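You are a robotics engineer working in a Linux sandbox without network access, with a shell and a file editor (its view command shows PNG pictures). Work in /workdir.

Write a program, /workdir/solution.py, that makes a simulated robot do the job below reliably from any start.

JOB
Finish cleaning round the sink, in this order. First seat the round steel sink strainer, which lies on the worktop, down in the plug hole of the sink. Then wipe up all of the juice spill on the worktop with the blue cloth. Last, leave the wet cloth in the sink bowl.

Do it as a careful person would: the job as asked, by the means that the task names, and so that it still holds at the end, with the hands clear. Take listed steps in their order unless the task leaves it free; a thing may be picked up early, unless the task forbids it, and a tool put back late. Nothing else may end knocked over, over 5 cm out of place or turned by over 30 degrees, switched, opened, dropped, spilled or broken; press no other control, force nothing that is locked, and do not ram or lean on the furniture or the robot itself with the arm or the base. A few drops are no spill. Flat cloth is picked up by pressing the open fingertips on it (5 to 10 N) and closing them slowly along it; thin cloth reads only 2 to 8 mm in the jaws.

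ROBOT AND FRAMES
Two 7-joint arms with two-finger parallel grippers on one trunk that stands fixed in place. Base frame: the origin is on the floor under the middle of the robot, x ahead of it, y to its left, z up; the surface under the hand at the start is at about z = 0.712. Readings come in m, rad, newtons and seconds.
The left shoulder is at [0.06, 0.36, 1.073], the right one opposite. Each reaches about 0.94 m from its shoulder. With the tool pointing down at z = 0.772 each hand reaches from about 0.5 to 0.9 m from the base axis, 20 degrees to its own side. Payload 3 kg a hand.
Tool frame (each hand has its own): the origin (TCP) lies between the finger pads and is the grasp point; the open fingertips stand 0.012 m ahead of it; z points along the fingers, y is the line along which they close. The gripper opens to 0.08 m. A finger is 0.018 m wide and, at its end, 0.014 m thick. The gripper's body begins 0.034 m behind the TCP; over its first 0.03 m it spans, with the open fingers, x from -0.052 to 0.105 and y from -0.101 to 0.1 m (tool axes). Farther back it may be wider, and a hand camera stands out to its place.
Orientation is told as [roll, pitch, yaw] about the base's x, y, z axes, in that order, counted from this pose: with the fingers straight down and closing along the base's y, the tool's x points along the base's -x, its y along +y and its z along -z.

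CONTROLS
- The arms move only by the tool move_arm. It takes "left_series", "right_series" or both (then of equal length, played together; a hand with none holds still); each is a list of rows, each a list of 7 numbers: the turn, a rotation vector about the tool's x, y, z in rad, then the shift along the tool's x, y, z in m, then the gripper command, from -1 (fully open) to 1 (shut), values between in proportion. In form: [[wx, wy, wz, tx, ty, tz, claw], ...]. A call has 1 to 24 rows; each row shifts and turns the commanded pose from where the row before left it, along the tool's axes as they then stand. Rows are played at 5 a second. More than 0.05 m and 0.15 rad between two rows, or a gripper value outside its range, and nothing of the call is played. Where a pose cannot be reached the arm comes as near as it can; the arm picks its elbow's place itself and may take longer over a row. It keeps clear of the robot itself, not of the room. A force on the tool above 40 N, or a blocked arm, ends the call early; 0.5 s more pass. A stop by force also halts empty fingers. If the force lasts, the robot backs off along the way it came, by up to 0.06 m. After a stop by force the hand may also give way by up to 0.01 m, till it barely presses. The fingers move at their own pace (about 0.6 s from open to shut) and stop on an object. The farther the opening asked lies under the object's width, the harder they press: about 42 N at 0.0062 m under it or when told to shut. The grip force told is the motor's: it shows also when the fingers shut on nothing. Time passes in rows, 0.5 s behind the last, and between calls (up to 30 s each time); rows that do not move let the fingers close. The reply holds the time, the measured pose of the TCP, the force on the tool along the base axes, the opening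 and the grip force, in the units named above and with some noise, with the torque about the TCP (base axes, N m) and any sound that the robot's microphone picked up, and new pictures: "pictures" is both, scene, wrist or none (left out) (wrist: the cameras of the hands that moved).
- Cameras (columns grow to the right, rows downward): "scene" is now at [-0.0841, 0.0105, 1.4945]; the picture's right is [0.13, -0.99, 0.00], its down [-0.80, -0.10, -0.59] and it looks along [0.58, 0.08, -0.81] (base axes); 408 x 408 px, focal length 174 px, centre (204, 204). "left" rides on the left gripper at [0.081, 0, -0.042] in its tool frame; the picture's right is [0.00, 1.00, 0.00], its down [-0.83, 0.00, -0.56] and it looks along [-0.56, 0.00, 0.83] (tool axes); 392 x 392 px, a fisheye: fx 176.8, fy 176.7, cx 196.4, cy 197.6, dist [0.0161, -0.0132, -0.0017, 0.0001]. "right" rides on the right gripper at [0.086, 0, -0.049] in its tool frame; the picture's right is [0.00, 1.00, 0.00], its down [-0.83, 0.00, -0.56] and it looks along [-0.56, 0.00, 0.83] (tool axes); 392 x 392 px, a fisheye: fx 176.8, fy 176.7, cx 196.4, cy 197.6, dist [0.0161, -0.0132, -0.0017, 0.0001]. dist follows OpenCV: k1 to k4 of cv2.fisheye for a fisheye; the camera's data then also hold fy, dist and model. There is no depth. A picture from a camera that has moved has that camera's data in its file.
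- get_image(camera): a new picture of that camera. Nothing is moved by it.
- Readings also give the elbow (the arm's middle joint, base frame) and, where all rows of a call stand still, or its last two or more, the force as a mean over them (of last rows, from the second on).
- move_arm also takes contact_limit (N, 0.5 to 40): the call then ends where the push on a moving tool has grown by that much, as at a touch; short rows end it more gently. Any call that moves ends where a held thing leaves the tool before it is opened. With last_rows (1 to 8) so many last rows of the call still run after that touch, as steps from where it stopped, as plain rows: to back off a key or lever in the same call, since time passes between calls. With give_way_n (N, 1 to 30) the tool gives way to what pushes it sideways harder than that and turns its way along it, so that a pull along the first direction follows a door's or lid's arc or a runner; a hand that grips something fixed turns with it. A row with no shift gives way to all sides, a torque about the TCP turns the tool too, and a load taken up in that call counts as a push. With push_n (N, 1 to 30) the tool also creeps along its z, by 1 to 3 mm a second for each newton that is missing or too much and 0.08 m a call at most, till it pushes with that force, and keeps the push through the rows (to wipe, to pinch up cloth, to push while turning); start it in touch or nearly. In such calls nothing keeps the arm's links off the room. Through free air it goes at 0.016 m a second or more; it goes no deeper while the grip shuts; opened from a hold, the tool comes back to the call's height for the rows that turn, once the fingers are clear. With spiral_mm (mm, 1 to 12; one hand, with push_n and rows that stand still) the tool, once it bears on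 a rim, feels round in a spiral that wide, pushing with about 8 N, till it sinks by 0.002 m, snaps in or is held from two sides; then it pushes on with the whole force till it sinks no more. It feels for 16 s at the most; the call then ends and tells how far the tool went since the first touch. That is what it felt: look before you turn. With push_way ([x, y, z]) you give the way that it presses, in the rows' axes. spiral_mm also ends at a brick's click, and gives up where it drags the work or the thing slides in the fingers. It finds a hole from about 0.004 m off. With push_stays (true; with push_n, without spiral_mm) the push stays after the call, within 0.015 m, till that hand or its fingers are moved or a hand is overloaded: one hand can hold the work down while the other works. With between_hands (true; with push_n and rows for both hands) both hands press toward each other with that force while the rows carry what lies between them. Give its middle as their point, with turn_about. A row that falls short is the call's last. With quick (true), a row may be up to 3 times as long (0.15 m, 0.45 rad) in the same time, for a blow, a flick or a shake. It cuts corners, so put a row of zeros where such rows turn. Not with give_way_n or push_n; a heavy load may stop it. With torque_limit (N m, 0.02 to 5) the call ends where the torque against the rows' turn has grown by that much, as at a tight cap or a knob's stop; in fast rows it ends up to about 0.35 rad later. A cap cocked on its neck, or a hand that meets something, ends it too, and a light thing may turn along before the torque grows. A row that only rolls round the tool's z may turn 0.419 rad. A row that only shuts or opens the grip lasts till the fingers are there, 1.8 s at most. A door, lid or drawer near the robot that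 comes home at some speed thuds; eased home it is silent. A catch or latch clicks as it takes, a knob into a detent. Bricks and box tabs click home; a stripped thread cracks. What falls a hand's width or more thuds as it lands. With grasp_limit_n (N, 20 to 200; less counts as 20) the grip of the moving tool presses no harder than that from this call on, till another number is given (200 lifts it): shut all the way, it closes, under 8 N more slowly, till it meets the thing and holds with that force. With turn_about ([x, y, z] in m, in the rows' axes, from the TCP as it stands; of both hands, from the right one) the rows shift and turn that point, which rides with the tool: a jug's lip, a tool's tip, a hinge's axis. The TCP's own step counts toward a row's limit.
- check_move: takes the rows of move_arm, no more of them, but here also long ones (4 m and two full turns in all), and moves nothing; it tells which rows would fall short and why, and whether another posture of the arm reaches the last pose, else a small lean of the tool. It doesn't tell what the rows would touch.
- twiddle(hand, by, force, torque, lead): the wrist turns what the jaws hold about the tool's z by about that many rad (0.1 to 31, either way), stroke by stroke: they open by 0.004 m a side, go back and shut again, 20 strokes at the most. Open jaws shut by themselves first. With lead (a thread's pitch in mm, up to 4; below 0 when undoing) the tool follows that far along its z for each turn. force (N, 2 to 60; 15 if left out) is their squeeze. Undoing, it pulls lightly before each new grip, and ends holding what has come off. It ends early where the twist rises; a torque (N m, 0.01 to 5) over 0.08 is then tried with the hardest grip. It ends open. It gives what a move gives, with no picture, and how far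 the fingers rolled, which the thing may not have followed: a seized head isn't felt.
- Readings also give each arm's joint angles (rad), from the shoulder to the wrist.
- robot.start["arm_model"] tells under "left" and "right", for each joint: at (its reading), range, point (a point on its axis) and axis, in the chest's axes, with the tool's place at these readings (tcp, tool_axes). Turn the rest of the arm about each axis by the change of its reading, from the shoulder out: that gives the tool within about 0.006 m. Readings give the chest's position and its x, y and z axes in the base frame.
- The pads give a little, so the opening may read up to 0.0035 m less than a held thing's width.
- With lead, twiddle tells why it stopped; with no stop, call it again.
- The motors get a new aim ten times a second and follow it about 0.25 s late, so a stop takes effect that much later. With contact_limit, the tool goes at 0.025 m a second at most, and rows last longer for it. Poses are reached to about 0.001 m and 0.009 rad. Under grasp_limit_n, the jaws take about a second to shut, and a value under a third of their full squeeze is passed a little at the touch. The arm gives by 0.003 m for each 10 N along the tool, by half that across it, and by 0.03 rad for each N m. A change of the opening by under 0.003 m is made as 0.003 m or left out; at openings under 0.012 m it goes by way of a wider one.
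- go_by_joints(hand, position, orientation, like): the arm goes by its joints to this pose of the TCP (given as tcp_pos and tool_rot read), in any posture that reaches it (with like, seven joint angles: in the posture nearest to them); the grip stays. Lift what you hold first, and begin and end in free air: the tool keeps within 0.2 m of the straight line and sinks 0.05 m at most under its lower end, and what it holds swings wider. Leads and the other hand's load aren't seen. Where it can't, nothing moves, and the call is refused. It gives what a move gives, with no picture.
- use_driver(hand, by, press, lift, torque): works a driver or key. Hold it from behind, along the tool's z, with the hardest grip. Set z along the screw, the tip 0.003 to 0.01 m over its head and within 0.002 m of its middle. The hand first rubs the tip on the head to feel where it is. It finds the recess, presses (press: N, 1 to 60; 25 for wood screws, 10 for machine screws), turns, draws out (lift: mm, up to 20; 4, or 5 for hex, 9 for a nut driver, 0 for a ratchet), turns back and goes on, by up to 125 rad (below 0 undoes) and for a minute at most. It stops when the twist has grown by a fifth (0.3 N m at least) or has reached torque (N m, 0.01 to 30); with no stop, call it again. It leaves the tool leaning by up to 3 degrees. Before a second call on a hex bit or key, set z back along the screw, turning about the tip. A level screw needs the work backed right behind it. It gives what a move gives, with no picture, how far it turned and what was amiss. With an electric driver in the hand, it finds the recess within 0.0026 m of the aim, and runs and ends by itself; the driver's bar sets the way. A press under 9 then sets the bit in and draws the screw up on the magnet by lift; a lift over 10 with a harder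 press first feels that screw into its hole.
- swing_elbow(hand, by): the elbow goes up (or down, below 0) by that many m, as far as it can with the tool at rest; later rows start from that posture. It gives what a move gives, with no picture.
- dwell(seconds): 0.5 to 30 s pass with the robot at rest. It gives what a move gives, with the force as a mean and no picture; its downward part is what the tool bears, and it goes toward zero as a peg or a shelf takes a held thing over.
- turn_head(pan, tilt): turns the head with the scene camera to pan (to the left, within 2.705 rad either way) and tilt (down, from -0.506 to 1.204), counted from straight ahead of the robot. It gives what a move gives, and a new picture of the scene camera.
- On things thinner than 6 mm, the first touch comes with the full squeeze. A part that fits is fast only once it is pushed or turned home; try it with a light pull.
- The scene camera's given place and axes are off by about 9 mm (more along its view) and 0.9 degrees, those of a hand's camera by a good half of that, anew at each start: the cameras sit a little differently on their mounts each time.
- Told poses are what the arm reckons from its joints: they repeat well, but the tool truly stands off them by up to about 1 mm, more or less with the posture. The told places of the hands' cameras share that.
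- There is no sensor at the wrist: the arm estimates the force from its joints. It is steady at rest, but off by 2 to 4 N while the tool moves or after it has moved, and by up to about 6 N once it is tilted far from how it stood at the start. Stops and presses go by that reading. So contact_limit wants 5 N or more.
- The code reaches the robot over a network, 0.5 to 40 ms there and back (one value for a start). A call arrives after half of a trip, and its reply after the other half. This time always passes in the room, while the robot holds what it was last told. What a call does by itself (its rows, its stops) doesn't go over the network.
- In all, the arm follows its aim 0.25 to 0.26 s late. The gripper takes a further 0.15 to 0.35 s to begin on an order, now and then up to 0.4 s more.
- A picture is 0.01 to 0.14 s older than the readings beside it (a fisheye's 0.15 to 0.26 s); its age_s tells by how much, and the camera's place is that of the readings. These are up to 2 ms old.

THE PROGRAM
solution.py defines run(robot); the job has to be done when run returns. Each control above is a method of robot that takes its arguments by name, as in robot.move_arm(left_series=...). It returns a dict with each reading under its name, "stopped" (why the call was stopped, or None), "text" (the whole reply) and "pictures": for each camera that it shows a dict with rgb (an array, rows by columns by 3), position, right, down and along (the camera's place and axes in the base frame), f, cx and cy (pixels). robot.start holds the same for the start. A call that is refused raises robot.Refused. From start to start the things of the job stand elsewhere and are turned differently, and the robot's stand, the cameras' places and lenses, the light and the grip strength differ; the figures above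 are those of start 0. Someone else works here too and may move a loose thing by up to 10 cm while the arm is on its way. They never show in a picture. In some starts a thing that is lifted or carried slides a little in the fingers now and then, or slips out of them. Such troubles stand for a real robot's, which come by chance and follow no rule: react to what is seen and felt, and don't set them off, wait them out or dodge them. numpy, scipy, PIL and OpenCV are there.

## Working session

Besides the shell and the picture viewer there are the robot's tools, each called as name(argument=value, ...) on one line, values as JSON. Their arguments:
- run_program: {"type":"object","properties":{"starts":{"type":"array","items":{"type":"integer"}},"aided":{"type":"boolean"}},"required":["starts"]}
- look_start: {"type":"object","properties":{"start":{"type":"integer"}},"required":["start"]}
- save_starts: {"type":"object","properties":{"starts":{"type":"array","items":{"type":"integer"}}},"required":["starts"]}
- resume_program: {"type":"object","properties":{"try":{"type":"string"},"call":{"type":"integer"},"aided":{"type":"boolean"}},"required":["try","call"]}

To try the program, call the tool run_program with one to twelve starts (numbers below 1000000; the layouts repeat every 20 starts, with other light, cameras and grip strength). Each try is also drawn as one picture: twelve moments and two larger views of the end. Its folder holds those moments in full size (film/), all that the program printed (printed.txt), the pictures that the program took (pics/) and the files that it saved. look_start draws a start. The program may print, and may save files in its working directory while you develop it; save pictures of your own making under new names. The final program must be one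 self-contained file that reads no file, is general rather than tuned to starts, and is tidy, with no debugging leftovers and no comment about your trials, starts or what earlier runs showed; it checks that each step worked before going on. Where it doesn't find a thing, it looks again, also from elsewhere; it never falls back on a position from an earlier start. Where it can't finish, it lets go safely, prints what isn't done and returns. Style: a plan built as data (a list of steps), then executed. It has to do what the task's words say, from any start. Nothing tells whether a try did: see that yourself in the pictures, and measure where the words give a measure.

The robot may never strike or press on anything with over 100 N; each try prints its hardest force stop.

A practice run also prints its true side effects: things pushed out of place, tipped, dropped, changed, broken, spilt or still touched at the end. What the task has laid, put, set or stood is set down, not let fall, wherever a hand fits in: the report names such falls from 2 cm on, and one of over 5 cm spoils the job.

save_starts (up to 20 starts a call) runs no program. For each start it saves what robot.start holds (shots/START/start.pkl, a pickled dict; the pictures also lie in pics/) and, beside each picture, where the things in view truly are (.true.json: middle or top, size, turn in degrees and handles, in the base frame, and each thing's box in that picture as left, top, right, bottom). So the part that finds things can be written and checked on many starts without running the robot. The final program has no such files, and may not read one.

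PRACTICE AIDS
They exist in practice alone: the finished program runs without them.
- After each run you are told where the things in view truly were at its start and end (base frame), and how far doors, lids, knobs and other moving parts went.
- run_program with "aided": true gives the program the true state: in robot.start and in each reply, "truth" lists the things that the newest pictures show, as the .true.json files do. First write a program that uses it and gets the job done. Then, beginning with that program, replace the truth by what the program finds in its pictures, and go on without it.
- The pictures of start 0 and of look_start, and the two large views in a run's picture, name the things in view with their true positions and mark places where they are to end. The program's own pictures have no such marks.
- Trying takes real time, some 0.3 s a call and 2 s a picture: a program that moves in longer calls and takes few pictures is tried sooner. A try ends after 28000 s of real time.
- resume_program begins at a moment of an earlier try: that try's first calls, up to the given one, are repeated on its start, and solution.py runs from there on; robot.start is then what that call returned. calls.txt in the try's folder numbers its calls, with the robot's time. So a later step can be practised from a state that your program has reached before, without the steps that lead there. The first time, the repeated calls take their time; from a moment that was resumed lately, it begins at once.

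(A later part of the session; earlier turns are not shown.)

View /workdir/v/a.png

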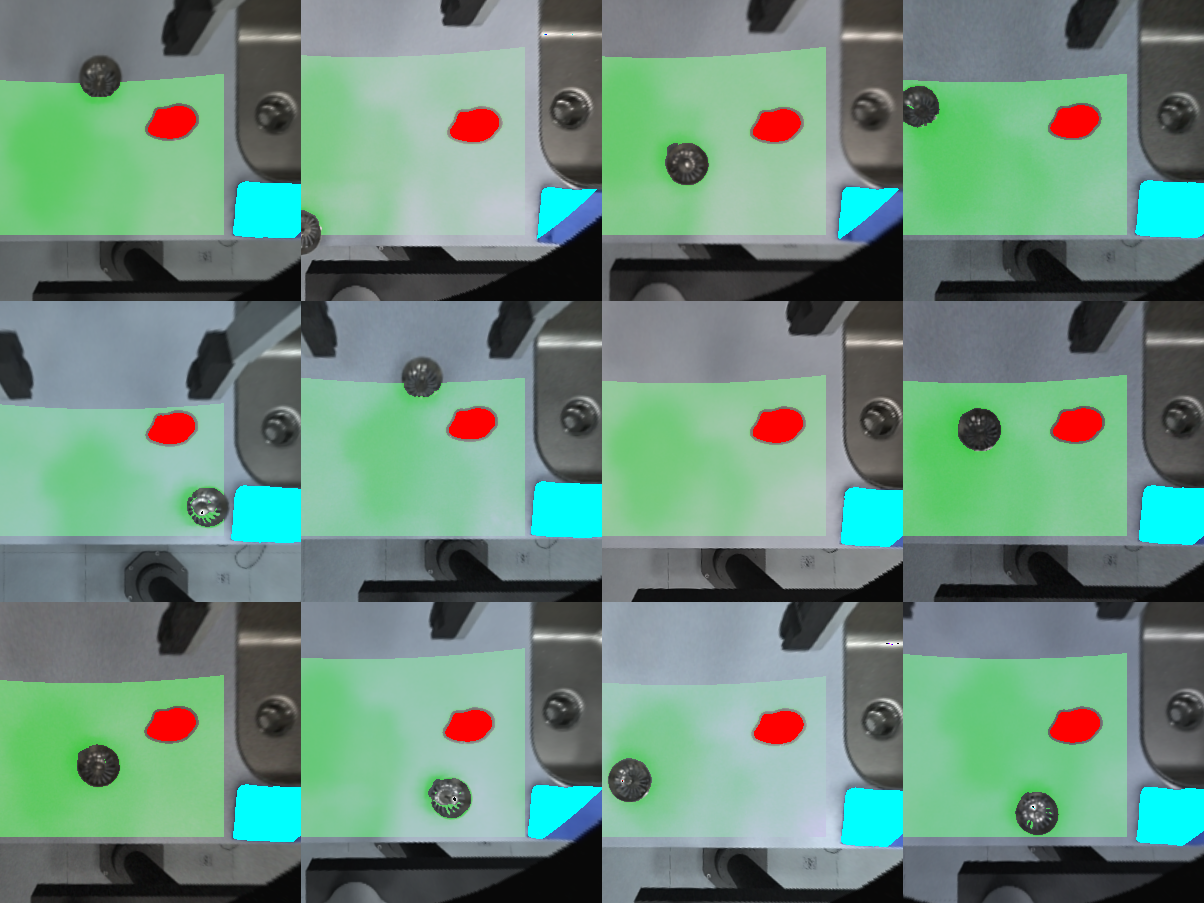

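```bash
cd /workdir && wc -l main.py wrap.py && cat main.py
```

```text
  700 main.py
   43 wrap.py
  743 total
"""Finish cleaning round the sink: seat the strainer, wipe up the juice, leave the cloth in the bowl.

The right hand works in the plug hole and the left hand on the worktop. A strainer that lies beyond
the right hand's reach is first brought nearer by the left. All places come from the hand cameras;
the constants below only describe the robot and the shapes of the things.
"""
from collections import Counter, namedtuple

import cv2
import numpy as np
from scipy.ndimage import gaussian_filter1d, map_coordinates
from scipy.optimize import minimize
from scipy.spatial.transform import Rotation

# Heights of the worktop and the sink (m).
WORKTOP_Z = 0.850
BOWL_FLOOR_Z = 0.712
HOLE_FLOOR_Z = 0.682
# The sink seen from above, counted from the plug hole (m).
BOWL_MIDDLE = np.array([0.010, 0.028])
BOWL_HALF_SIZE = np.array([0.203, 0.178])
BOWL_CORNER = 0.085
SINK_LEFT_EDGE = 0.258

# A round edge: its radius, its height over the thing's foot, and its concentric edges as ratios.
Ring = namedtuple("Ring", "radius rise ratios")
FLANGE = Ring(0.0555, 0.027, (1.0, 0.755))
RIM = Ring(0.039, 0.024, (1.0,))

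KNOB_GRASP_RISE = 0.032     # TCP over the strainer's foot while it holds the knob
KNOB_WIDTHS = (0.011, 0.017)
KNOB_APPROACH = 0.028       # wider fingers would stand on the basket's wall
KNOB_RELEASE = 0.022        # wider fingers would wedge in the basket
CLOTH_WIDTHS = (0.0012, 0.035)
CLOTH_HANG = 0.105          # how far the pinched cloth hangs under the TCP
CLOTH_PAD = 0.033           # TCP over a surface on which it presses the pinched cloth

OPEN = 0.08
TOUCH_N, PINCH_N, WIPE_N = 6, 7, 5
TRAVEL_Z = 0.97
REACH = 0.72                # comfortable level distance from a shoulder to the TCP
SHOULDER = {"left": np.array([0.06, 0.36]), "right": np.array([0.06, -0.36])}
PARK = {"left": (0.42, 0.62, 1.08), "right": (0.42, -0.52, 1.08)}
CAMERA_BACK = 0.083         # the hand camera stands this far from the TCP along the tool's x
FINGERS_DOWN = np.diag([-1.0, 1.0, -1.0])
GRIPPER_OUTLINE = np.array([(-0.052, -0.101), (-0.052, 0.101), (0.052, -0.101), (0.052, 0.101),
                            (0.105, -0.045), (0.105, 0.045)])


class Setback(Exception):
    """A step didn't work; the plan may try again."""


def distance(a, b):
    return np.linalg.norm(np.asarray(a)[..., :2] - np.asarray(b)[..., :2], axis=-1)


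def tool_axes(roll, pitch, yaw):
    return Rotation.from_euler("xyz", [roll, pitch, yaw]).as_matrix() @ FINGERS_DOWN


# ---------------------------------------------------------------------------------------- pictures

def project(pic, points):
    """Columns and rows at which a fisheye hand camera shows points of the base frame."""
    d = np.asarray(points, float) - pic["position"]
    x, y, z = d @ pic["right"], d @ pic["down"], d @ pic["along"]
    r = np.hypot(x, y) + 1e-12
    angle = np.minimum(np.arctan2(r, z), 1.5)
    scale = angle * np.polyval([*pic["dist"][::-1], 1.0], angle ** 2) / r
    return pic["cx"] + pic["f"] * x * scale, pic["cy"] + pic["fy"] * y * scale


def sample(pic, points):
    """Log colours at a 2-D array of points, and which of them are in view, clear of the gripper."""
    u, v = (a.astype(np.float32) for a in project(pic, points))
    size = pic["rgb"].shape[0]
    seen = (np.hypot(u - size / 2, v - size / 2) < 0.48 * size) & (v < pic["cy"] + 0.23 * pic["f"])
    return np.log(cv2.remap(pic["rgb"].astype(np.float32), u, v, cv2.INTER_LINEAR) + 8), seen


class TopView:
    """A picture laid out as a square map of the level plane at height z."""

    def __init__(self, pic, centre, half, z, cell):
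        steps = np.arange(-round(half / cell), round(half / cell) + 1) * cell
        x, y = np.meshgrid(centre[0] + steps, centre[1] + steps, indexing="ij")
        self.cell, self.xy = cell, np.stack([x, y], -1)
        self.log, self.seen = sample(pic, np.stack([x, y, np.full_like(x, z)], -1))

    def colours(self, blur):
        """Brightness, red over blue, and blue over green, smoothed over `blur` metres."""
        log = cv2.GaussianBlur(self.log, (0, 0), blur / self.cell)
        return log.mean(2), log[..., 0] - log[..., 2], log[..., 2] - log[..., 1]

    def grow(self, mask, by):
        """The cells within `by` metres of a mask."""
        return self.clearance(~mask) <= by

    def clearance(self, mask):
        """Each cell's distance from the nearest cell outside a mask."""
        return cv2.distanceTransform(mask.astype(np.uint8), cv2.DIST_L2, 5) * self.cell

    def patches(self, mask, least_area):
        """The connected parts of a mask with at least that area, the largest first."""
        count, labels, stats, _ = cv2.connectedComponentsWithStats(mask.astype(np.uint8))
        areas = stats[:, cv2.CC_STAT_AREA] * self.cell ** 2
        return [labels == i for i in sorted(range(1, count), key=lambda i: -areas[i]) if areas[i] >= least_area]

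    def edges(self, soft):
        """Edge directions as cosine and sine of the doubled angle, of length near 1 on a clear edge."""
        bright, warm, _ = self.colours(0.9 * self.cell)
        field, energy = 0, soft ** 2
        for channel in (bright, 2 * warm):
            gx, gy = np.gradient(channel)
            field, energy = field + (gx + 1j * gy) ** 2, energy + gx ** 2 + gy ** 2
        field = field / energy * ~self.grow(~self.seen, 2 * self.cell)
        return field.real.astype(np.float32), field.imag.astype(np.float32)

    def roundness(self, edges, inner, outer):
        """For each cell, how well the edges between two radii run round it (1 at best)."""
        steps = np.arange(-np.ceil(outer / self.cell), np.ceil(outer / self.cell) + 1) * self.cell
        offset = steps[:, None] + 1j * steps[None, :]
        band = (abs(offset) >= inner) & (abs(offset) <= outer)
        kernel = band / band.sum() * np.exp(2j * np.angle(offset))
        return sum(cv2.filter2D(e, -1, k.astype(np.float32), borderType=cv2.BORDER_CONSTANT)
                   for e, k in zip(edges, (kernel.real, kernel.imag)))

    def peaks(self, score, least, most):
        """Up to `most` separate places whose score is over `least`, the best first."""
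        score, places = score.copy(), []
        while len(places) < most and score.max() > least:
            places.append(self.xy[np.unravel_index(np.argmax(score), score.shape)])
            score[distance(self.xy, places[-1]) < 0.04] = -np.inf
        return places


def fit_ring(pic, ring, guess, foot, within=0.025):
    """The ring's apparent middle (x, y, z) and radius near a guess, or None where it doesn't show."""
    view = TopView(pic, guess, 1.25 * ring.radius + within + 0.004, foot + ring.rise, 0.001)
    edges = view.edges(0.03)
    radii = np.arange(0.78 * ring.radius, 1.25 * ring.radius, view.cell)
    scores = np.array([sum(view.roundness(edges, r * k - 0.0007, r * k + 0.0007) for k in ring.ratios)
                       for r in radii]) * (distance(view.xy, guess) <= within)
    size, row, column = np.unravel_index(np.argmax(scores), scores.shape)
    angles = np.linspace(0, 2 * np.pi, 180, endpoint=False)

    def misfit(circle):
        at = [[circle[0] + circle[2] * k * np.cos(angles) for k in ring.ratios],
              [circle[1] + circle[2] * k * np.sin(angles) for k in ring.ratios]]
        return -np.mean(map_coordinates(edges[0], at, order=1) * np.cos(2 * angles)
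                        + map_coordinates(edges[1], at, order=1) * np.sin(2 * angles))

    first = np.array([row, column, radii[size] / view.cell])
    fit = minimize(misfit, first, method="Nelder-Mead",
                   options={"initial_simplex": np.vstack([first, first + 0.7 * np.eye(3)]),
                            "xatol": 0.02, "fatol": 1e-3})
    if -fit.fun < 0.4:
        return None
    return np.append(view.xy[0, 0] + fit.x[:2] * view.cell, foot + ring.rise), fit.x[2] * view.cell


def match_slots(pic, guess, foot, within=0.012):
    """How well (0 to 1) the 18 slots of an upright strainer show near a guess, and round which place."""
    angles = np.linspace(0, 2 * np.pi, 108, endpoint=False)
    radii = np.linspace(0.016, 0.029, 7)[:, None]
    wall = np.stack(np.broadcast_arrays(radii * np.cos(angles), radii * np.sin(angles),
                                        0.005 + 0.55 * (radii - 0.015)), -1)
    steps = np.arange(-within, within + 1e-4, 0.002)
    places = np.array([(guess[0] + x, guess[1] + y, foot) for x in steps for y in steps])
    log, seen = sample(pic, (places[:, None, None] + wall).reshape(-1, len(angles), 3))
    grey = log.mean(-1)
    ripple = (grey - gaussian_filter1d(grey, 2.5, mode="wrap")) * seen
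    ripple /= np.sqrt(gaussian_filter1d(ripple ** 2, 4, mode="wrap") + 0.02 ** 2)
    beat = (ripple * np.exp(18j * angles)).reshape(len(places), len(radii), -1).mean(1)
    scores = np.sqrt(2) * abs(gaussian_filter1d(beat, 8, mode="wrap")).mean(1)
    return scores.max(), places[np.argmax(scores)]


def blue_cells(view):
    return view.seen & (view.colours(0.002)[2] > 0.30)


def worktop_colours(view, on_top):
    """Brightness and warmth against the bare worktop, which is most of the cells `on_top`."""
    bright, warm, _ = view.colours(0.002)
    return bright - np.median(bright[on_top]), warm - np.median(warm[on_top])


def behind_held_cloth(view, pic, hand):
    """The cells that the cloth hanging from a hand may hide."""
    corners = np.array([(x, y, z) for x in (-0.07, 0.07) for y in (-0.05, 0.05) for z in (0, CLOTH_HANG + 0.015)])
    points = hand.position + corners @ hand.axes.T
    camera = pic["position"]
    shadow = camera + (points - camera) * ((camera[2] - WORKTOP_Z) / (camera[2] - points[:, 2:]))
    cells = np.round((shadow[:, :2] - view.xy[0, 0]) / view.cell).astype(np.int32)[:, ::-1]
    mask = np.zeros(view.seen.shape, np.uint8)
    cv2.fillConvexPoly(mask, cv2.convexHull(np.ascontiguousarray(cells)), 1)
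    return (mask > 0) | view.grow(blue_cells(view), 0.015)


# ------------------------------------------------------------------------------------------- hands

class Hand:
    """One arm with its gripper and camera; the fingers always point down."""

    def __init__(self, robot, side, readings):
        self.robot, self.side, self.readings = robot, side, readings
        self.claw = -1.0
        self.camera_shift = np.zeros(3)     # the camera's true place less its told one, in tool axes

    def read(self, name):
        return np.array(self.readings[f"{self.side}_{name}"], float)

    @property
    def position(self):
        return self.read("tcp_pos")

    @property
    def axes(self):
        return tool_axes(*self.read("tool_rot"))

    @property
    def yaw(self):
        return float(self.read("tool_rot")[2])

    def holds(self, widths):
        return self.claw == 1.0 and widths[0] < self.read("opening") < widths[1]

    def reaches(self, place):
        return distance(place, SHOULDER[self.side]) <= REACH

    def bearing(self, place):
        """The yaw at which the wrist is in the middle of its range at that place."""
        x, y = np.asarray(place)[:2] - SHOULDER[self.side]
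        return float(np.arctan2(y, x))

    def rows(self, points, yaw, step):
        """Rows for straight ways through the points; the turn to `yaw` is made on the first."""
        position, axes, rows = self.position, self.axes, []
        goal = tool_axes(0, 0, self.yaw if yaw is None else yaw)
        for point in np.asarray(points, float):
            turn = Rotation.from_matrix(axes.T @ goal).as_rotvec()
            count = max(1, int(np.ceil(max(np.linalg.norm(point - position) / step, np.linalg.norm(turn) / 0.13))))
            for _ in range(count):
                rows.append([*(turn / count), *(axes.T @ (point - position) / count), self.claw])
                axes = axes @ Rotation.from_rotvec(turn / count).as_matrix()
            position = point
        return rows

    def play(self, rows, **options):
        """Play rows, in as many calls as they need. Returns why they were stopped, or None."""
        for part in np.array_split(np.array(rows, float), int(np.ceil(len(rows) / 24))):
            self.readings.update(self.robot.move_arm(**{f"{self.side}_series": part.tolist()}, **options))
            if self.readings["stopped"]:
                return self.readings["stopped"]
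        return None

    def move(self, place, z, yaw=None, step=0.04):
        """Go straight to a place through free air."""
        goal = (place[0], place[1], z)
        stopped = self.play(self.rows([goal], yaw, step))
        if stopped:
            raise Setback(stopped)
        if np.linalg.norm(self.position - goal) > 0.015:
            raise Setback(f"the {self.side} hand fell short of {np.round(goal, 3)}")

    def rise(self, z, step=0.04):
        if self.position[2] < z - 0.005:
            self.move(self.position, z, step=step)

    def travel(self, place, z, yaw):
        """Go to a place with the empty hand, passing over everything on the worktop."""
        if distance(self.position, place) > 0.03:
            self.rise(TRAVEL_Z)
            if z < TRAVEL_Z:
                self.move(place, TRAVEL_Z, yaw)
        self.move(place, z, yaw)

    def lower(self, place, z):
        """Go down slowly as far as z. Returns whether it touched something first."""
        return self.play(self.rows([(place[0], place[1], z)], None, 0.004), contact_limit=TOUCH_N) is not None

    def open(self, width):
        if self.claw != 1 - 2 * width / OPEN:
            self.claw = 1 - 2 * width / OPEN
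            self.play([[0] * 6 + [self.claw]])

    def shut(self):
        self.open(0.0)

    def pinch(self):
        """Press the open fingertips on cloth and close them slowly along it."""
        claws = [-1.0] * 2 + list(np.linspace(-1, 1, 14)) + [1.0] * 2
        self.claw = 1.0
        self.play([[0] * 6 + [claw] for claw in claws], push_n=PINCH_N)

    def rub(self, places):
        """Slide through the places while pressing on the surface."""
        z = self.position[2]
        stopped = self.play(self.rows([(x, y, z) for x, y in places], None, 0.015), push_n=WIPE_N)
        if stopped:
            raise Setback(stopped)

    def look(self):
        """A picture taken at rest, with the camera's place corrected as far as it is known."""
        self.readings.update(self.robot.dwell(seconds=0.5))
        pic = dict(self.robot.get_image(camera=self.side)["pictures"][self.side])
        pic["position"] = pic["position"] + self.axes @ self.camera_shift
        return pic

    def look_down_on(self, place, z):
        """A picture from over a place, or from as near to that as the arm reaches."""
        shoulder = SHOULDER[self.side]
        way = np.asarray(place)[:2] + (0.6 * CAMERA_BACK, 0) - shoulder
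        self.travel(shoulder + way * min(1, REACH / np.linalg.norm(way)), z, 0.0)
        return self.look()

    def measure(self, ring, guess, foot, z, yaw):
        """The true middle of a ring, from two looks with the wrist turned in between.
< truncated lines 325-382 >
...f.hole[:2], -1, 0)
        return (y > SINK_LEFT_EDGE + 0.015) & (y < 0.92) & (x > -0.31) & (x < 0.14)

    def worktop_lookouts(self):
        return [self.hole[:2] + spot for spot in
                ((-0.14, 0.42), (-0.14, 0.62), (-0.25, 0.30), (-0.04, 0.52), (-0.25, 0.55), (-0.14, 0.80))]

    # The plug hole and the spill

    def find_plug_hole(self):
        hand = self.use(self.right)
        for lookout in ((0.47, -0.20), (0.47, -0.02), (0.42, -0.38)):
            view = TopView(hand.look_down_on(lookout, 1.05), np.add(lookout, (0.15, 0)), 0.3,
                           HOLE_FLOOR_Z + FLANGE.rise, 0.002)
            for guess in view.peaks(view.roundness(view.edges(0.02), 0.040, 0.060), 0.45, 1):
                self.hole = hand.measure(FLANGE, guess, HOLE_FLOOR_Z, WORKTOP_Z - 0.005, 0.1)
                return
        raise Setback("the plug hole isn't in sight")

    def find_spill(self):
        hand = self.use(self.left)
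        for lookout in self.worktop_lookouts():
            view = TopView(hand.look_down_on(lookout, 1.10), lookout, 0.3, WORKTOP_Z, 0.002)
            on_top = view.seen & self.beside_sink(view.xy)
            bright, warm = worktop_colours(view, on_top)
            puddles = view.patches(on_top & (warm > 0.3) & (bright > -0.8), 3e-4)
            if puddles and not (view.grow(puddles[0], 0.01) & ~view.seen).any():
                self.spill = view.xy[view.grow(puddles[0], 0.003)]
                room = view.clearance(on_top & (abs(warm) < 0.1) & (bright > -0.6))
                self.free_places = view.xy[room > 0], room[room > 0]
                return
        raise Setback("the spill isn't in sight")

    # The strainer

    def sight_strainer(self, pic, around):
        """Round things in a picture as (slot score, foot), the most like an upright strainer first."""
        found = []
        for foot in (WORKTOP_Z, BOWL_FLOOR_Z):
            view = TopView(pic, around, 0.3, foot + RIM.rise, 0.002)
            inside = self.inside_bowl(view.xy)
            offset = view.xy - self.hole[:2]
            if foot == WORKTOP_Z:
                possible = (inside < 0) & (offset[..., 0] > -0.34) & (offset[..., 0] < 0.14) & (offset[..., 1] < 0.92)
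            else:
                possible = inside > 0.02
            score = view.roundness(view.edges(0.03), 0.035, 0.043) * possible
            found += [match_slots(pic, place, foot) for place in view.peaks(score, 0.2, 3)]
        return sorted(found, key=lambda f: -f[0])

    def shows_seated(self, hand):
        hand.travel(self.hole, WORKTOP_Z - 0.005, 0.0)
        score, place = match_slots(hand.look(), self.hole, HOLE_FLOOR_Z, 0.016)
        return score > 0.45 and distance(place, self.hole) < 0.008

    def find_strainer(self):
        if self.strainer is not None and self.inside_bowl(self.strainer) > 0:
            self.seated = self.shows_seated(self.use(self.right))
            if self.seated:
                return
        lookouts = [] if self.strainer is None else [self.strainer[:2]]
        lookouts += self.worktop_lookouts()
        lookouts += [self.hole[:2] + spot for spot in ((-0.06, 0.10), (0.02, 0.08), (-0.08, -0.04), (-0.25, 0.10))]
        for lookout in lookouts:
            over_bowl = self.inside_bowl(lookout) > 0
            hand = self.use(self.right if lookout[1] < self.hole[1] + 0.28 else self.left)
            found = self.sight_strainer(hand.look_down_on(lookout, 0.92 if over_bowl else 1.06), lookout)
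            if found and found[0][0] > 0.33:
                self.strainer = found[0][1]
                return
        raise Setback("no upright strainer is in sight")

    def pick_strainer(self, hand):
        """Take the strainer by its knob. Returns the TCP's height over the strainer's foot."""
        foot = self.strainer[2]
        yaw = 0.6 * hand.bearing(self.strainer)
        hand.open(KNOB_APPROACH)
        place = self.strainer = hand.measure(RIM, self.strainer, foot, max(foot + 0.095, WORKTOP_Z), yaw)
        if foot < WORKTOP_Z:
            yaw = max(np.arange(-1.5, 2.9, 0.1), key=lambda y: min(self.room_in_bowl(place, y), 0.03) - 0.002 * abs(y))
            if self.room_in_bowl(place, yaw) < 0:
                raise Setback("the hand doesn't fit between the strainer and the bowl's wall")
            hand.move(place, hand.position[2], yaw)
        hand.move(place, foot + 0.075, yaw)
        fit = fit_ring(hand.look(), RIM, place, foot)
        if fit is None or distance(fit[0], place) > 0.004:
            raise Setback("the strainer has moved")
        hand.move(place, foot + KNOB_GRASP_RISE + 0.02, yaw)
        if hand.lower(place, foot + KNOB_GRASP_RISE):
            hand.move(place, hand.position[2] + 0.002)
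        rise = hand.position[2] - foot
        hand.shut()
        if not hand.holds(KNOB_WIDTHS):
            raise Setback("the fingers missed the knob")
        return rise

    def carry_strainer(self, hand, place, z, yaw=None):
        try:
            hand.move(place, z, yaw, step=0.03)
        finally:
            self.strainer = np.append(hand.position[:2], self.strainer[2])
        if not hand.holds(KNOB_WIDTHS):
            raise Setback("the strainer slipped out of the fingers")

    def relay_strainer(self):
        if self.seated or self.right.reaches(self.strainer) or self.inside_bowl(self.strainer) > 0:
            return
        places, room = self.free_places
        worth = np.minimum(room, 0.07) - 0.1 * distance(places, SHOULDER["right"])
        usable = (room > 0.045) & (distance(places, SHOULDER["right"]) < REACH - 0.01)
        if not usable.any():
            raise Setback("there is no free place that both hands reach")
        place = places[np.argmax(np.where(usable, worth, -np.inf))]
        hand = self.use(self.left)
        standing = WORKTOP_Z + self.pick_strainer(hand)
        self.carry_strainer(hand, hand.position, standing + 0.018)
        self.carry_strainer(hand, place, standing + 0.018)
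        if not hand.lower(place, standing - 0.008) or not hand.holds(KNOB_WIDTHS):
            raise Setback("the strainer didn't touch down")
        hand.open(KNOB_RELEASE)
        hand.rise(standing + 0.06, step=0.02)
        fit = fit_ring(hand.look(), RIM, place, WORKTOP_Z)
        if fit is None:
            raise Setback("the strainer isn't where it was set down")
        self.strainer = np.append(fit[0][:2], WORKTOP_Z)

    def seat_strainer(self):
        if self.seated:
            return
        hand = self.use(self.right)
        rise = self.pick_strainer(hand)
        if self.strainer[2] < WORKTOP_Z:
            z = BOWL_FLOOR_Z + rise + 0.025
            self.carry_strainer(hand, hand.position, z)
            self.carry_strainer(hand, self.hole, z)
        else:
            z = WORKTOP_Z + rise + 0.03
            self.carry_strainer(hand, hand.position, z)
            self.carry_strainer(hand, self.hole, z, 0.0)
        self.carry_strainer(hand, self.hole, BOWL_FLOOR_Z + rise + 0.005)
        self.feel_into_hole(hand, HOLE_FLOOR_Z + rise)
        hand.open(KNOB_RELEASE)
        hand.rise(BOWL_FLOOR_Z + 0.06, step=0.015)
        self.seated = self.shows_seated(hand)
        if not self.seated:
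            raise Setback("the strainer doesn't sit in the plug hole")

    def feel_into_hole(self, hand, seat_z):
        """Lower the strainer to the hole's floor; where the hole's edge stops it, yield to its push."""
        place = self.hole[:2]
        for _ in range(5):
            unloaded = hand.read("ft_force")[:2]
            hand.lower(place, seat_z - 0.008)
            if hand.position[2] < seat_z + 0.003 or not hand.holds(KNOB_WIDTHS):
                return
            push = hand.read("ft_force")[:2] - unloaded
            place = place + 0.003 * push / max(np.linalg.norm(push), 0.5)
            hand.move(place, hand.position[2] + 0.004)

    # The cloth

    def sight_cloth(self, pic, around):
        """The cloth's middle and the yaw that closes the fingers along its length, or None."""
        view = TopView(pic, around, 0.35, WORKTOP_Z + 0.01, 0.002)
        for patch in view.patches(blue_cells(view), 0.003)[:1]:
            points = view.xy[patch]
            length = np.linalg.eigh(np.cov(points.T))[1][:, 1]
            length = length * np.sign(length[1] or 1)
            return points.mean(0), float(np.arctan2(-length[0], length[1]))
        return None

    def pick_cloth(self):
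        hand = self.use(self.left)
        hand.open(OPEN)
        lookouts = [] if self.cloth is None else [self.cloth]
        for lookout in lookouts + [self.hole[:2] + (-0.25, 0.20)] + self.worktop_lookouts():
            found = self.sight_cloth(hand.look_down_on(lookout, 1.06), lookout)
            if found:
                break
        else:
            raise Setback("the cloth isn't in sight")
        self.cloth, yaw = found
        hand.travel(self.cloth, TRAVEL_Z, yaw)
        found = self.sight_cloth(hand.look(), self.cloth)
        if found is None or distance(found[0], self.cloth) > 0.02:
            raise Setback("the cloth has moved")
        hand.move(self.cloth, WORKTOP_Z + 0.045)
        if not hand.lower(self.cloth, WORKTOP_Z + 0.005):
            raise Setback("the fingertips didn't touch the cloth")
        hand.pinch()
        if not hand.holds(CLOTH_WIDTHS):
            raise Setback("the pinch caught no cloth")
        self.carry_cloth(hand.position, WORKTOP_Z + CLOTH_HANG + 0.02)

    def carry_cloth(self, place, z, yaw=None):
        try:
            self.left.move(place, z, yaw, step=0.03)
        finally:
            self.cloth = self.left.position[:2]
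        if not self.left.holds(CLOTH_WIDTHS):
            raise Setback("the cloth slipped out of the fingers")

    def strokes(self):
        """Strokes over the juice and well past it: its middle, then each side, then the middle again."""
        low, high = self.spill.min(0), self.spill.max(0)
        near = max(low[0] - 0.06, self.hole[0] - 0.26)
        far = min(high[0] + 0.06, self.hole[0] + 0.10)
        middle = (low[1] + high[1]) / 2
        right = max(low[1], self.hole[1] + SINK_LEFT_EDGE + 0.05)
        lanes = [max(y, right) for y in (middle, high[1], right, middle)]
        way = [(near - 0.02, lanes[0])]
        for count, y in enumerate(lanes):
            ends = (near, far) if count % 2 == 0 else (far, near)
            way += [(x, y) for x in ends]
        return way

    def juice_left(self, area):
        """Points where juice still shows round a wiped area, seen past either side of the held cloth."""
        hand, middle, points = self.left, area.mean(0), []
        for side in (0.10, -0.08):
            self.carry_cloth(middle + (0.03, side), 1.04)
            pic = hand.look()
            view = TopView(pic, middle, np.ptp(area, axis=0).max() / 2 + 0.12, WORKTOP_Z, 0.001)
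            on_top = view.seen & self.beside_sink(view.xy) & ~behind_held_cloth(view, pic, hand)
            warm = worktop_colours(view, on_top)[1]
            points += [view.xy[patch] for patch in view.patches(on_top & (warm > 0.07), 2e-5)]
        return np.vstack(points) if points else None

    def wipe_spill(self):
        if self.wiped:
            return
        hand, area = self.left, self.spill
        for _ in range(4):
            way = self.strokes()
            self.carry_cloth(way[0], WORKTOP_Z + CLOTH_HANG + 0.02, 0.0)
            self.carry_cloth(way[0], WORKTOP_Z + CLOTH_PAD + 0.015)
            hand.lower(way[0], WORKTOP_Z + 0.01)
            try:
                hand.rub(way[1:])
            finally:
                self.cloth = hand.position[:2]
            self.carry_cloth(hand.position, WORKTOP_Z + CLOTH_HANG + 0.02)
            left = self.juice_left(area)
            if left is None:
                self.wiped = True
                return
            self.spill = left
        raise Setback("juice still shows on the worktop")

    def leave_cloth(self):
        hand = self.left
        place, yaw = self.hole[:2] + (-0.02, 0.10), 1.15
        self.carry_cloth(place, WORKTOP_Z + CLOTH_HANG + 0.03, yaw)
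        self.carry_cloth(place, BOWL_FLOOR_Z + CLOTH_PAD + 0.03)
        if hand.lower(place, BOWL_FLOOR_Z + CLOTH_PAD):
            hand.move(place, hand.position[2] + 0.004)
        hand.open(OPEN)
        hand.rise(TRAVEL_Z, step=0.025)
        hand.move(place, TRAVEL_Z + 0.03, 0.0)
        view = TopView(hand.look(), place, 0.35, WORKTOP_Z, 0.002)
        cloth, inside = blue_cells(view), self.inside_bowl(view.xy) > -0.015
        if not view.patches(cloth & inside, 5e-4) or view.patches(cloth & ~inside, 2e-4):
            raise Setback("the cloth doesn't lie wholly in the bowl")

    # The hands

    def let_go(self):
        """Set down whatever a hand holds, open it and lift it clear."""
        for hand in (self.left, self.right):
            if hand.claw < 1.0:
                continue
            if hand.read("opening") > CLOTH_WIDTHS[0]:
                hand.lower(hand.position, HOLE_FLOOR_Z)
            hand.open(min(OPEN, float(hand.read("opening")) + 0.009))
            hand.rise(max(hand.position[2] + 0.05, WORKTOP_Z + 0.06), step=0.02)

    def clear_hands(self):
        self.left.park()
        self.right.park()


# -------------------------------------------------------------------------------------------- plan

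# After a setback the plan goes on from the step named in `again_from`, or repeats the step itself.
Step = namedtuple("Step", "name action tries again_from", defaults=(3, None))

PLAN = [
    Step("find the plug hole", Job.find_plug_hole),
    Step("find the spill", Job.find_spill),
    Step("find the strainer", Job.find_strainer, 2),
    Step("bring the strainer within the right hand's reach", Job.relay_strainer, 8, "find the strainer"),
    Step("seat the strainer in the plug hole", Job.seat_strainer, 8, "find the strainer"),
    Step("pick up the cloth", Job.pick_cloth, 8),
    Step("wipe up the spill", Job.wipe_spill, 5, "pick up the cloth"),
    Step("leave the cloth in the bowl", Job.leave_cloth, 4, "pick up the cloth"),
    Step("take the hands clear", Job.clear_hands),
]


def run(robot):
    job, names, setbacks, index = Job(robot), [step.name for step in PLAN], Counter(), 0

    def attempt(name, action):
        try:
            action(job)
            return True
        except (Setback, robot.Refused) as trouble:
            print(f"{name}: {trouble}")
            return False

    while index < len(PLAN):
        step = PLAN[index]
        if attempt(step.name, step.action):
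            index += 1
            continue
        attempt("let go", Job.let_go)
        setbacks[step.name] += 1
        if setbacks[step.name] >= step.tries:
            attempt("take the hands clear", Job.clear_hands)
            print("Not done: " + "; ".join(names[index:]))
            return
        index = names.index(step.again_from or step.name)
    print("Done: the strainer is seated, the spill is wiped up and the cloth lies in the bowl.")
```

```bash
cd /workdir && cat wrap.py && cat dev.py && cat mont.py show.sh && ls runs
```

```text
# ---- development logging only
import pickle as _pickle, functools as _ft
_LOG = open('log.txt', 'w', buffering=1); _DATA = []
def _log(*a): print(*a, file=_LOG)
def _short(v):
    if isinstance(v, np.ndarray): return str(np.round(v, 4)) if v.size < 9 else f'arr{v.shape}'
    if isinstance(v, (tuple, list)): return '(' + ' '.join(_short(x) for x in v[:6]) + ')'
    if isinstance(v, (float, np.floating)): return '%.4f' % v
    if isinstance(v, (dict, Hand, Job, Ring)): return '.'
    return str(v)
def _trace(f):
    @_ft.wraps(f)
    def g(*a, **k):
        r = f(*a, **k); _log('  ', f.__name__, _short([x for x in a if not isinstance(x, (dict, Hand, Job, Ring))]), '->', _short(r)); return r
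    return g
fit_ring = _trace(fit_ring); match_slots = _trace(match_slots); Hand.measure = _trace(Hand.measure)
Job.sight_cloth = _trace(Job.sight_cloth); Job.juice_left = _trace(Job.juice_left); Job.strokes = _trace(Job.strokes)
_play = Hand.play
def _p(self, rows, **o):
    s = _play(self, rows, **o); r = self.readings
    _log('t', r['t'], self.side[0], len(rows), _short(self.position), 'yaw %.2f' % self.yaw, 'F', self.read('ft_force'), 'open', self.read('opening'), o or '', ('STOP ' + s[:80]) if s else '')
    return s
Hand.play = _p
_look = Hand.look
def _l(self):
    p = _look(self); T = {t['name']: t for t in self.readings.get('truth') or []}
    _DATA.append(dict(pic=p, p=self.position, R=self.axes, side=self.side, t=self.readings['t'], step=_STEP[0], shift=self.camera_shift))
    _log('   look', len(_DATA) - 1, _short(self.camera_shift)); return p
Hand.look = _l
_STEP = ['']
def _named(s):
    def a(job):
        _STEP[0] = s.name; _log('==', s.name)
        try: s.action(job)
        except Exception as e: _log('!!', repr(e)); raise
    return s._replace(action=a)
PLAN = [_named(s) for s in PLAN]
_run = run
def run(robot):
    try: _run(robot)
    finally: _pickle.dump(_DATA, open('data.pkl', 'wb'))
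import numpy as np, cv2, json, pickle, glob
def load(png):
    d=json.load(open(png[:-4]+'.json')); d={k:(np.array(v) if isinstance(v,list) else v) for k,v in d.items()}
    d['rgb']=cv2.imread(png)[:,:,::-1].copy(); return d
def project(pic,P):
    d=np.asarray(P,float)-pic['position']
    x,y,z=d@pic['right'],d@pic['down'],d@pic['along']
    if pic.get('model')=='fisheye':
        r=np.hypot(x,y)+1e-12; t=np.arctan2(r,z); k=pic['dist']
        s=t*(1+k[0]*t**2+k[1]*t**4+k[2]*t**6+k[3]*t**8)/r
    else: s=1/np.maximum(z,1e-6)
    return np.stack([pic['cx']+pic['f']*x*s,pic['cy']+pic.get('fy',pic['f'])*y*s],-1)
def top(pic,c,half,z,res,grid=0.05):
    n=int(2*half/res); o=(np.arange(n)-(n-1)/2)*res
    X,Y=np.meshgrid(c[0]-o,c[1]-o,indexing='ij')
    uv=project(pic,np.stack([X,Y,np.full_like(X,z)],-1)).astype(np.float32)
    im=cv2.remap(pic['rgb'],uv[...,0],uv[...,1],cv2.INTER_CUBIC)[:,:,::-1].copy()
    if grid:
        for a in np.arange(-2,2,grid):
            i=int(round((c[0]-a)/res+(n-1)/2)); j=int(round((c[1]-a)/res+(n-1)/2))
            if 0<=i<n: im[i,::4]=(0,255,255); cv2.putText(im,'%.2f'%a,(0,i),0,0.35,(0,255,0))
            if 0<=j<n: im[::4,j]=(0,255,255); cv2.putText(im,'%.2f'%a,(j,10),0,0.35,(0,255,0))
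    return im
def truth(i):
    T={}
    for f in glob.glob(f'shots/{i}/pics/*.true.json'):
        for t in json.load(open(f))['things']: T[t['name']]=t
    return T
def resid(pic,c,half=0.16,res=0.0008):
    im=top(pic,c,half,0.85,res,0).astype(np.float32)
    g=cv2.GaussianBlur(im,(0,0),2.5)+1
    ch=np.log(g[...,2]/g[...,0]); ch-=np.median(ch)
    a=np.clip(128+ch*1000,0,255).astype(np.uint8)
    b=top(pic,c,half,0.85,res,0.05).astype(np.float32); m=np.median(b); b=np.clip((b-m)*3+128,0,255).astype(np.uint8)
    return np.vstack([b,cv2.cvtColor(a,cv2.COLOR_GRAY2BGR)])
def dataset(pat='runs/007_start*'):
    out=[]
    for d in sorted(glob.glob(pat)):
        try:
            for e in pickle.load(open(d+'/data.pkl','rb')): e['run']=d.split('/')[-1]; out.append(e)
        except FileNotFoundError: pass
    return out
def sheet(ims,cols,out='v/a.png'):
    ims=list(ims)
    while len(ims)%cols: ims.append(ims[0]*0)
    cv2.imwrite(out,np.vstack([np.hstack(ims[i:i+cols]) for i in range(0,len(ims),cols)]))
def gam(im): return (255*(np.clip(im,0,255)/255.)**0.65).astype(np.uint8)
import sys,glob,cv2,numpy as np
def mont(files,out,cols=4,scale=1.0):
    ims=[]
    for f in files:
        im=cv2.imread(f); s=int(392*scale); im=cv2.resize(im,(s,int(s*im.shape[0]/im.shape[1])),interpolation=cv2.INTER_CUBIC)
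        cv2.putText(im,f.split('/')[-1][:-4],(3,14),0,0.5,(0,255,255),1); ims.append(im)
    h=max(i.shape[0] for i in ims); ims=[cv2.copyMakeBorder(i,0,h-i.shape[0],0,0,0) for i in ims]
    while len(ims)%cols: ims.append(ims[0]*0)
    cv2.imwrite(out,np.vstack([np.hstack(ims[i:i+cols]) for i in range(0,len(ims),cols)]))
if __name__=='__main__':
    mont(sys.argv[3:],'v/a.png',int(sys.argv[1]),float(sys.argv[2]))
#!/bin/bash
sed "s/[',]//g" $1/printed.txt | cut -c1-${2:-230}
002_start0
003_start0
004_start0
005_start0
006_start0
007_start1
007_start13
007_start15
007_start16
007_start18
007_start2
007_start3
007_start4
007_start5
007_start6
007_start8
007_start9
```

```bash
cd /workdir && sed -n 320,388p main.py; cat main.py wrap.py > solution.py; nproc
```

```text
        """The true middle of a ring, from two looks with the wrist turned in between.

        The error in the camera's place turns with the wrist while the ring stays, so both are found.
        """
        equations, sights = [], []
        for turn in sorted((-0.7, 0.7), key=lambda t: abs(yaw + t - self.yaw)):
            self.travel(guess, z, yaw + turn)
            pic = self.look()
            fit = fit_ring(pic, ring, guess, foot)
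            if fit is None:
                raise Setback("no round edge shows under the hand")
            guess, radius = fit
            sight = pic["position"] + (guess - pic["position"]) * ring.radius / radius
            sights.append(sight - (0, 0, foot + ring.rise))
            equations.append(np.hstack([np.eye(3)[:, :2], -self.axes]))
        solved = np.linalg.lstsq(np.vstack(equations), np.concatenate(sights), rcond=None)[0]
        if np.linalg.norm(self.camera_shift + solved[2:]) > 0.035:
            self.camera_shift = np.zeros(3)
            raise Setback("the two looks disagree")
        self.camera_shift = self.camera_shift + solved[2:]
        return np.array([*solved[:2], foot])

    def park(self):
        if np.linalg.norm(self.position - PARK[self.side]) > 0.02:
            self.travel(PARK[self.side], PARK[self.side][2], 0.0)


# --------------------------------------------------------------------------------------------- job

class Job:
    """What is known of the things, and the steps of the plan. A step that fails raises Setback."""

    def __init__(self, robot):
        readings = dict(robot.start)
        self.left, self.right = Hand(robot, "left", readings), Hand(robot, "right", readings)
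        self.hole = None            # middle of the plug hole
        self.spill = None           # points of the juice that is still to be wiped
        self.free_places = None     # points of the bare worktop, each with its clearance
        self.strainer = None        # middle of the strainer's foot, as last seen or felt
        self.cloth = None           # middle of the cloth, as last seen or felt
        self.seated = self.wiped = False

    def use(self, hand):
        """Get the other hand out of this one's way."""
        (self.right if hand is self.left else self.left).park()
        return hand

    def inside_bowl(self, places):
        """How far places lie inside the bowl's wall; below 0 outside it."""
        past = abs(np.asarray(places)[..., :2] - self.hole[:2] - BOWL_MIDDLE) - (BOWL_HALF_SIZE - BOWL_CORNER)
        return BOWL_CORNER - np.linalg.norm(np.maximum(past, 0), axis=-1) - np.minimum(past.max(-1), 0)

    def room_in_bowl(self, place, yaw):
        """The least gap between the gripper's body and the bowl's wall."""
        return self.inside_bowl(np.asarray(place)[:2] + GRIPPER_OUTLINE @ tool_axes(0, 0, yaw)[:2, :2].T).min()

    def beside_sink(self, places):
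        """Whether places lie on the open part of the worktop to the left of the sink."""
        x, y = np.moveaxis(np.asarray(places)[..., :2] - self.hole[:2], -1, 0)
        return (y > SINK_LEFT_EDGE + 0.015) & (y < 0.92) & (x > -0.31) & (x < 0.14)

    def worktop_lookouts(self):
        return [self.hole[:2] + spot for spot in
                ((-0.14, 0.42), (-0.14, 0.62), (-0.25, 0.30), (-0.04, 0.52), (-0.25, 0.55), (-0.14, 0.80))]

    # The plug hole and the spill

    def find_plug_hole(self):
        hand = self.use(self.right)
2
```

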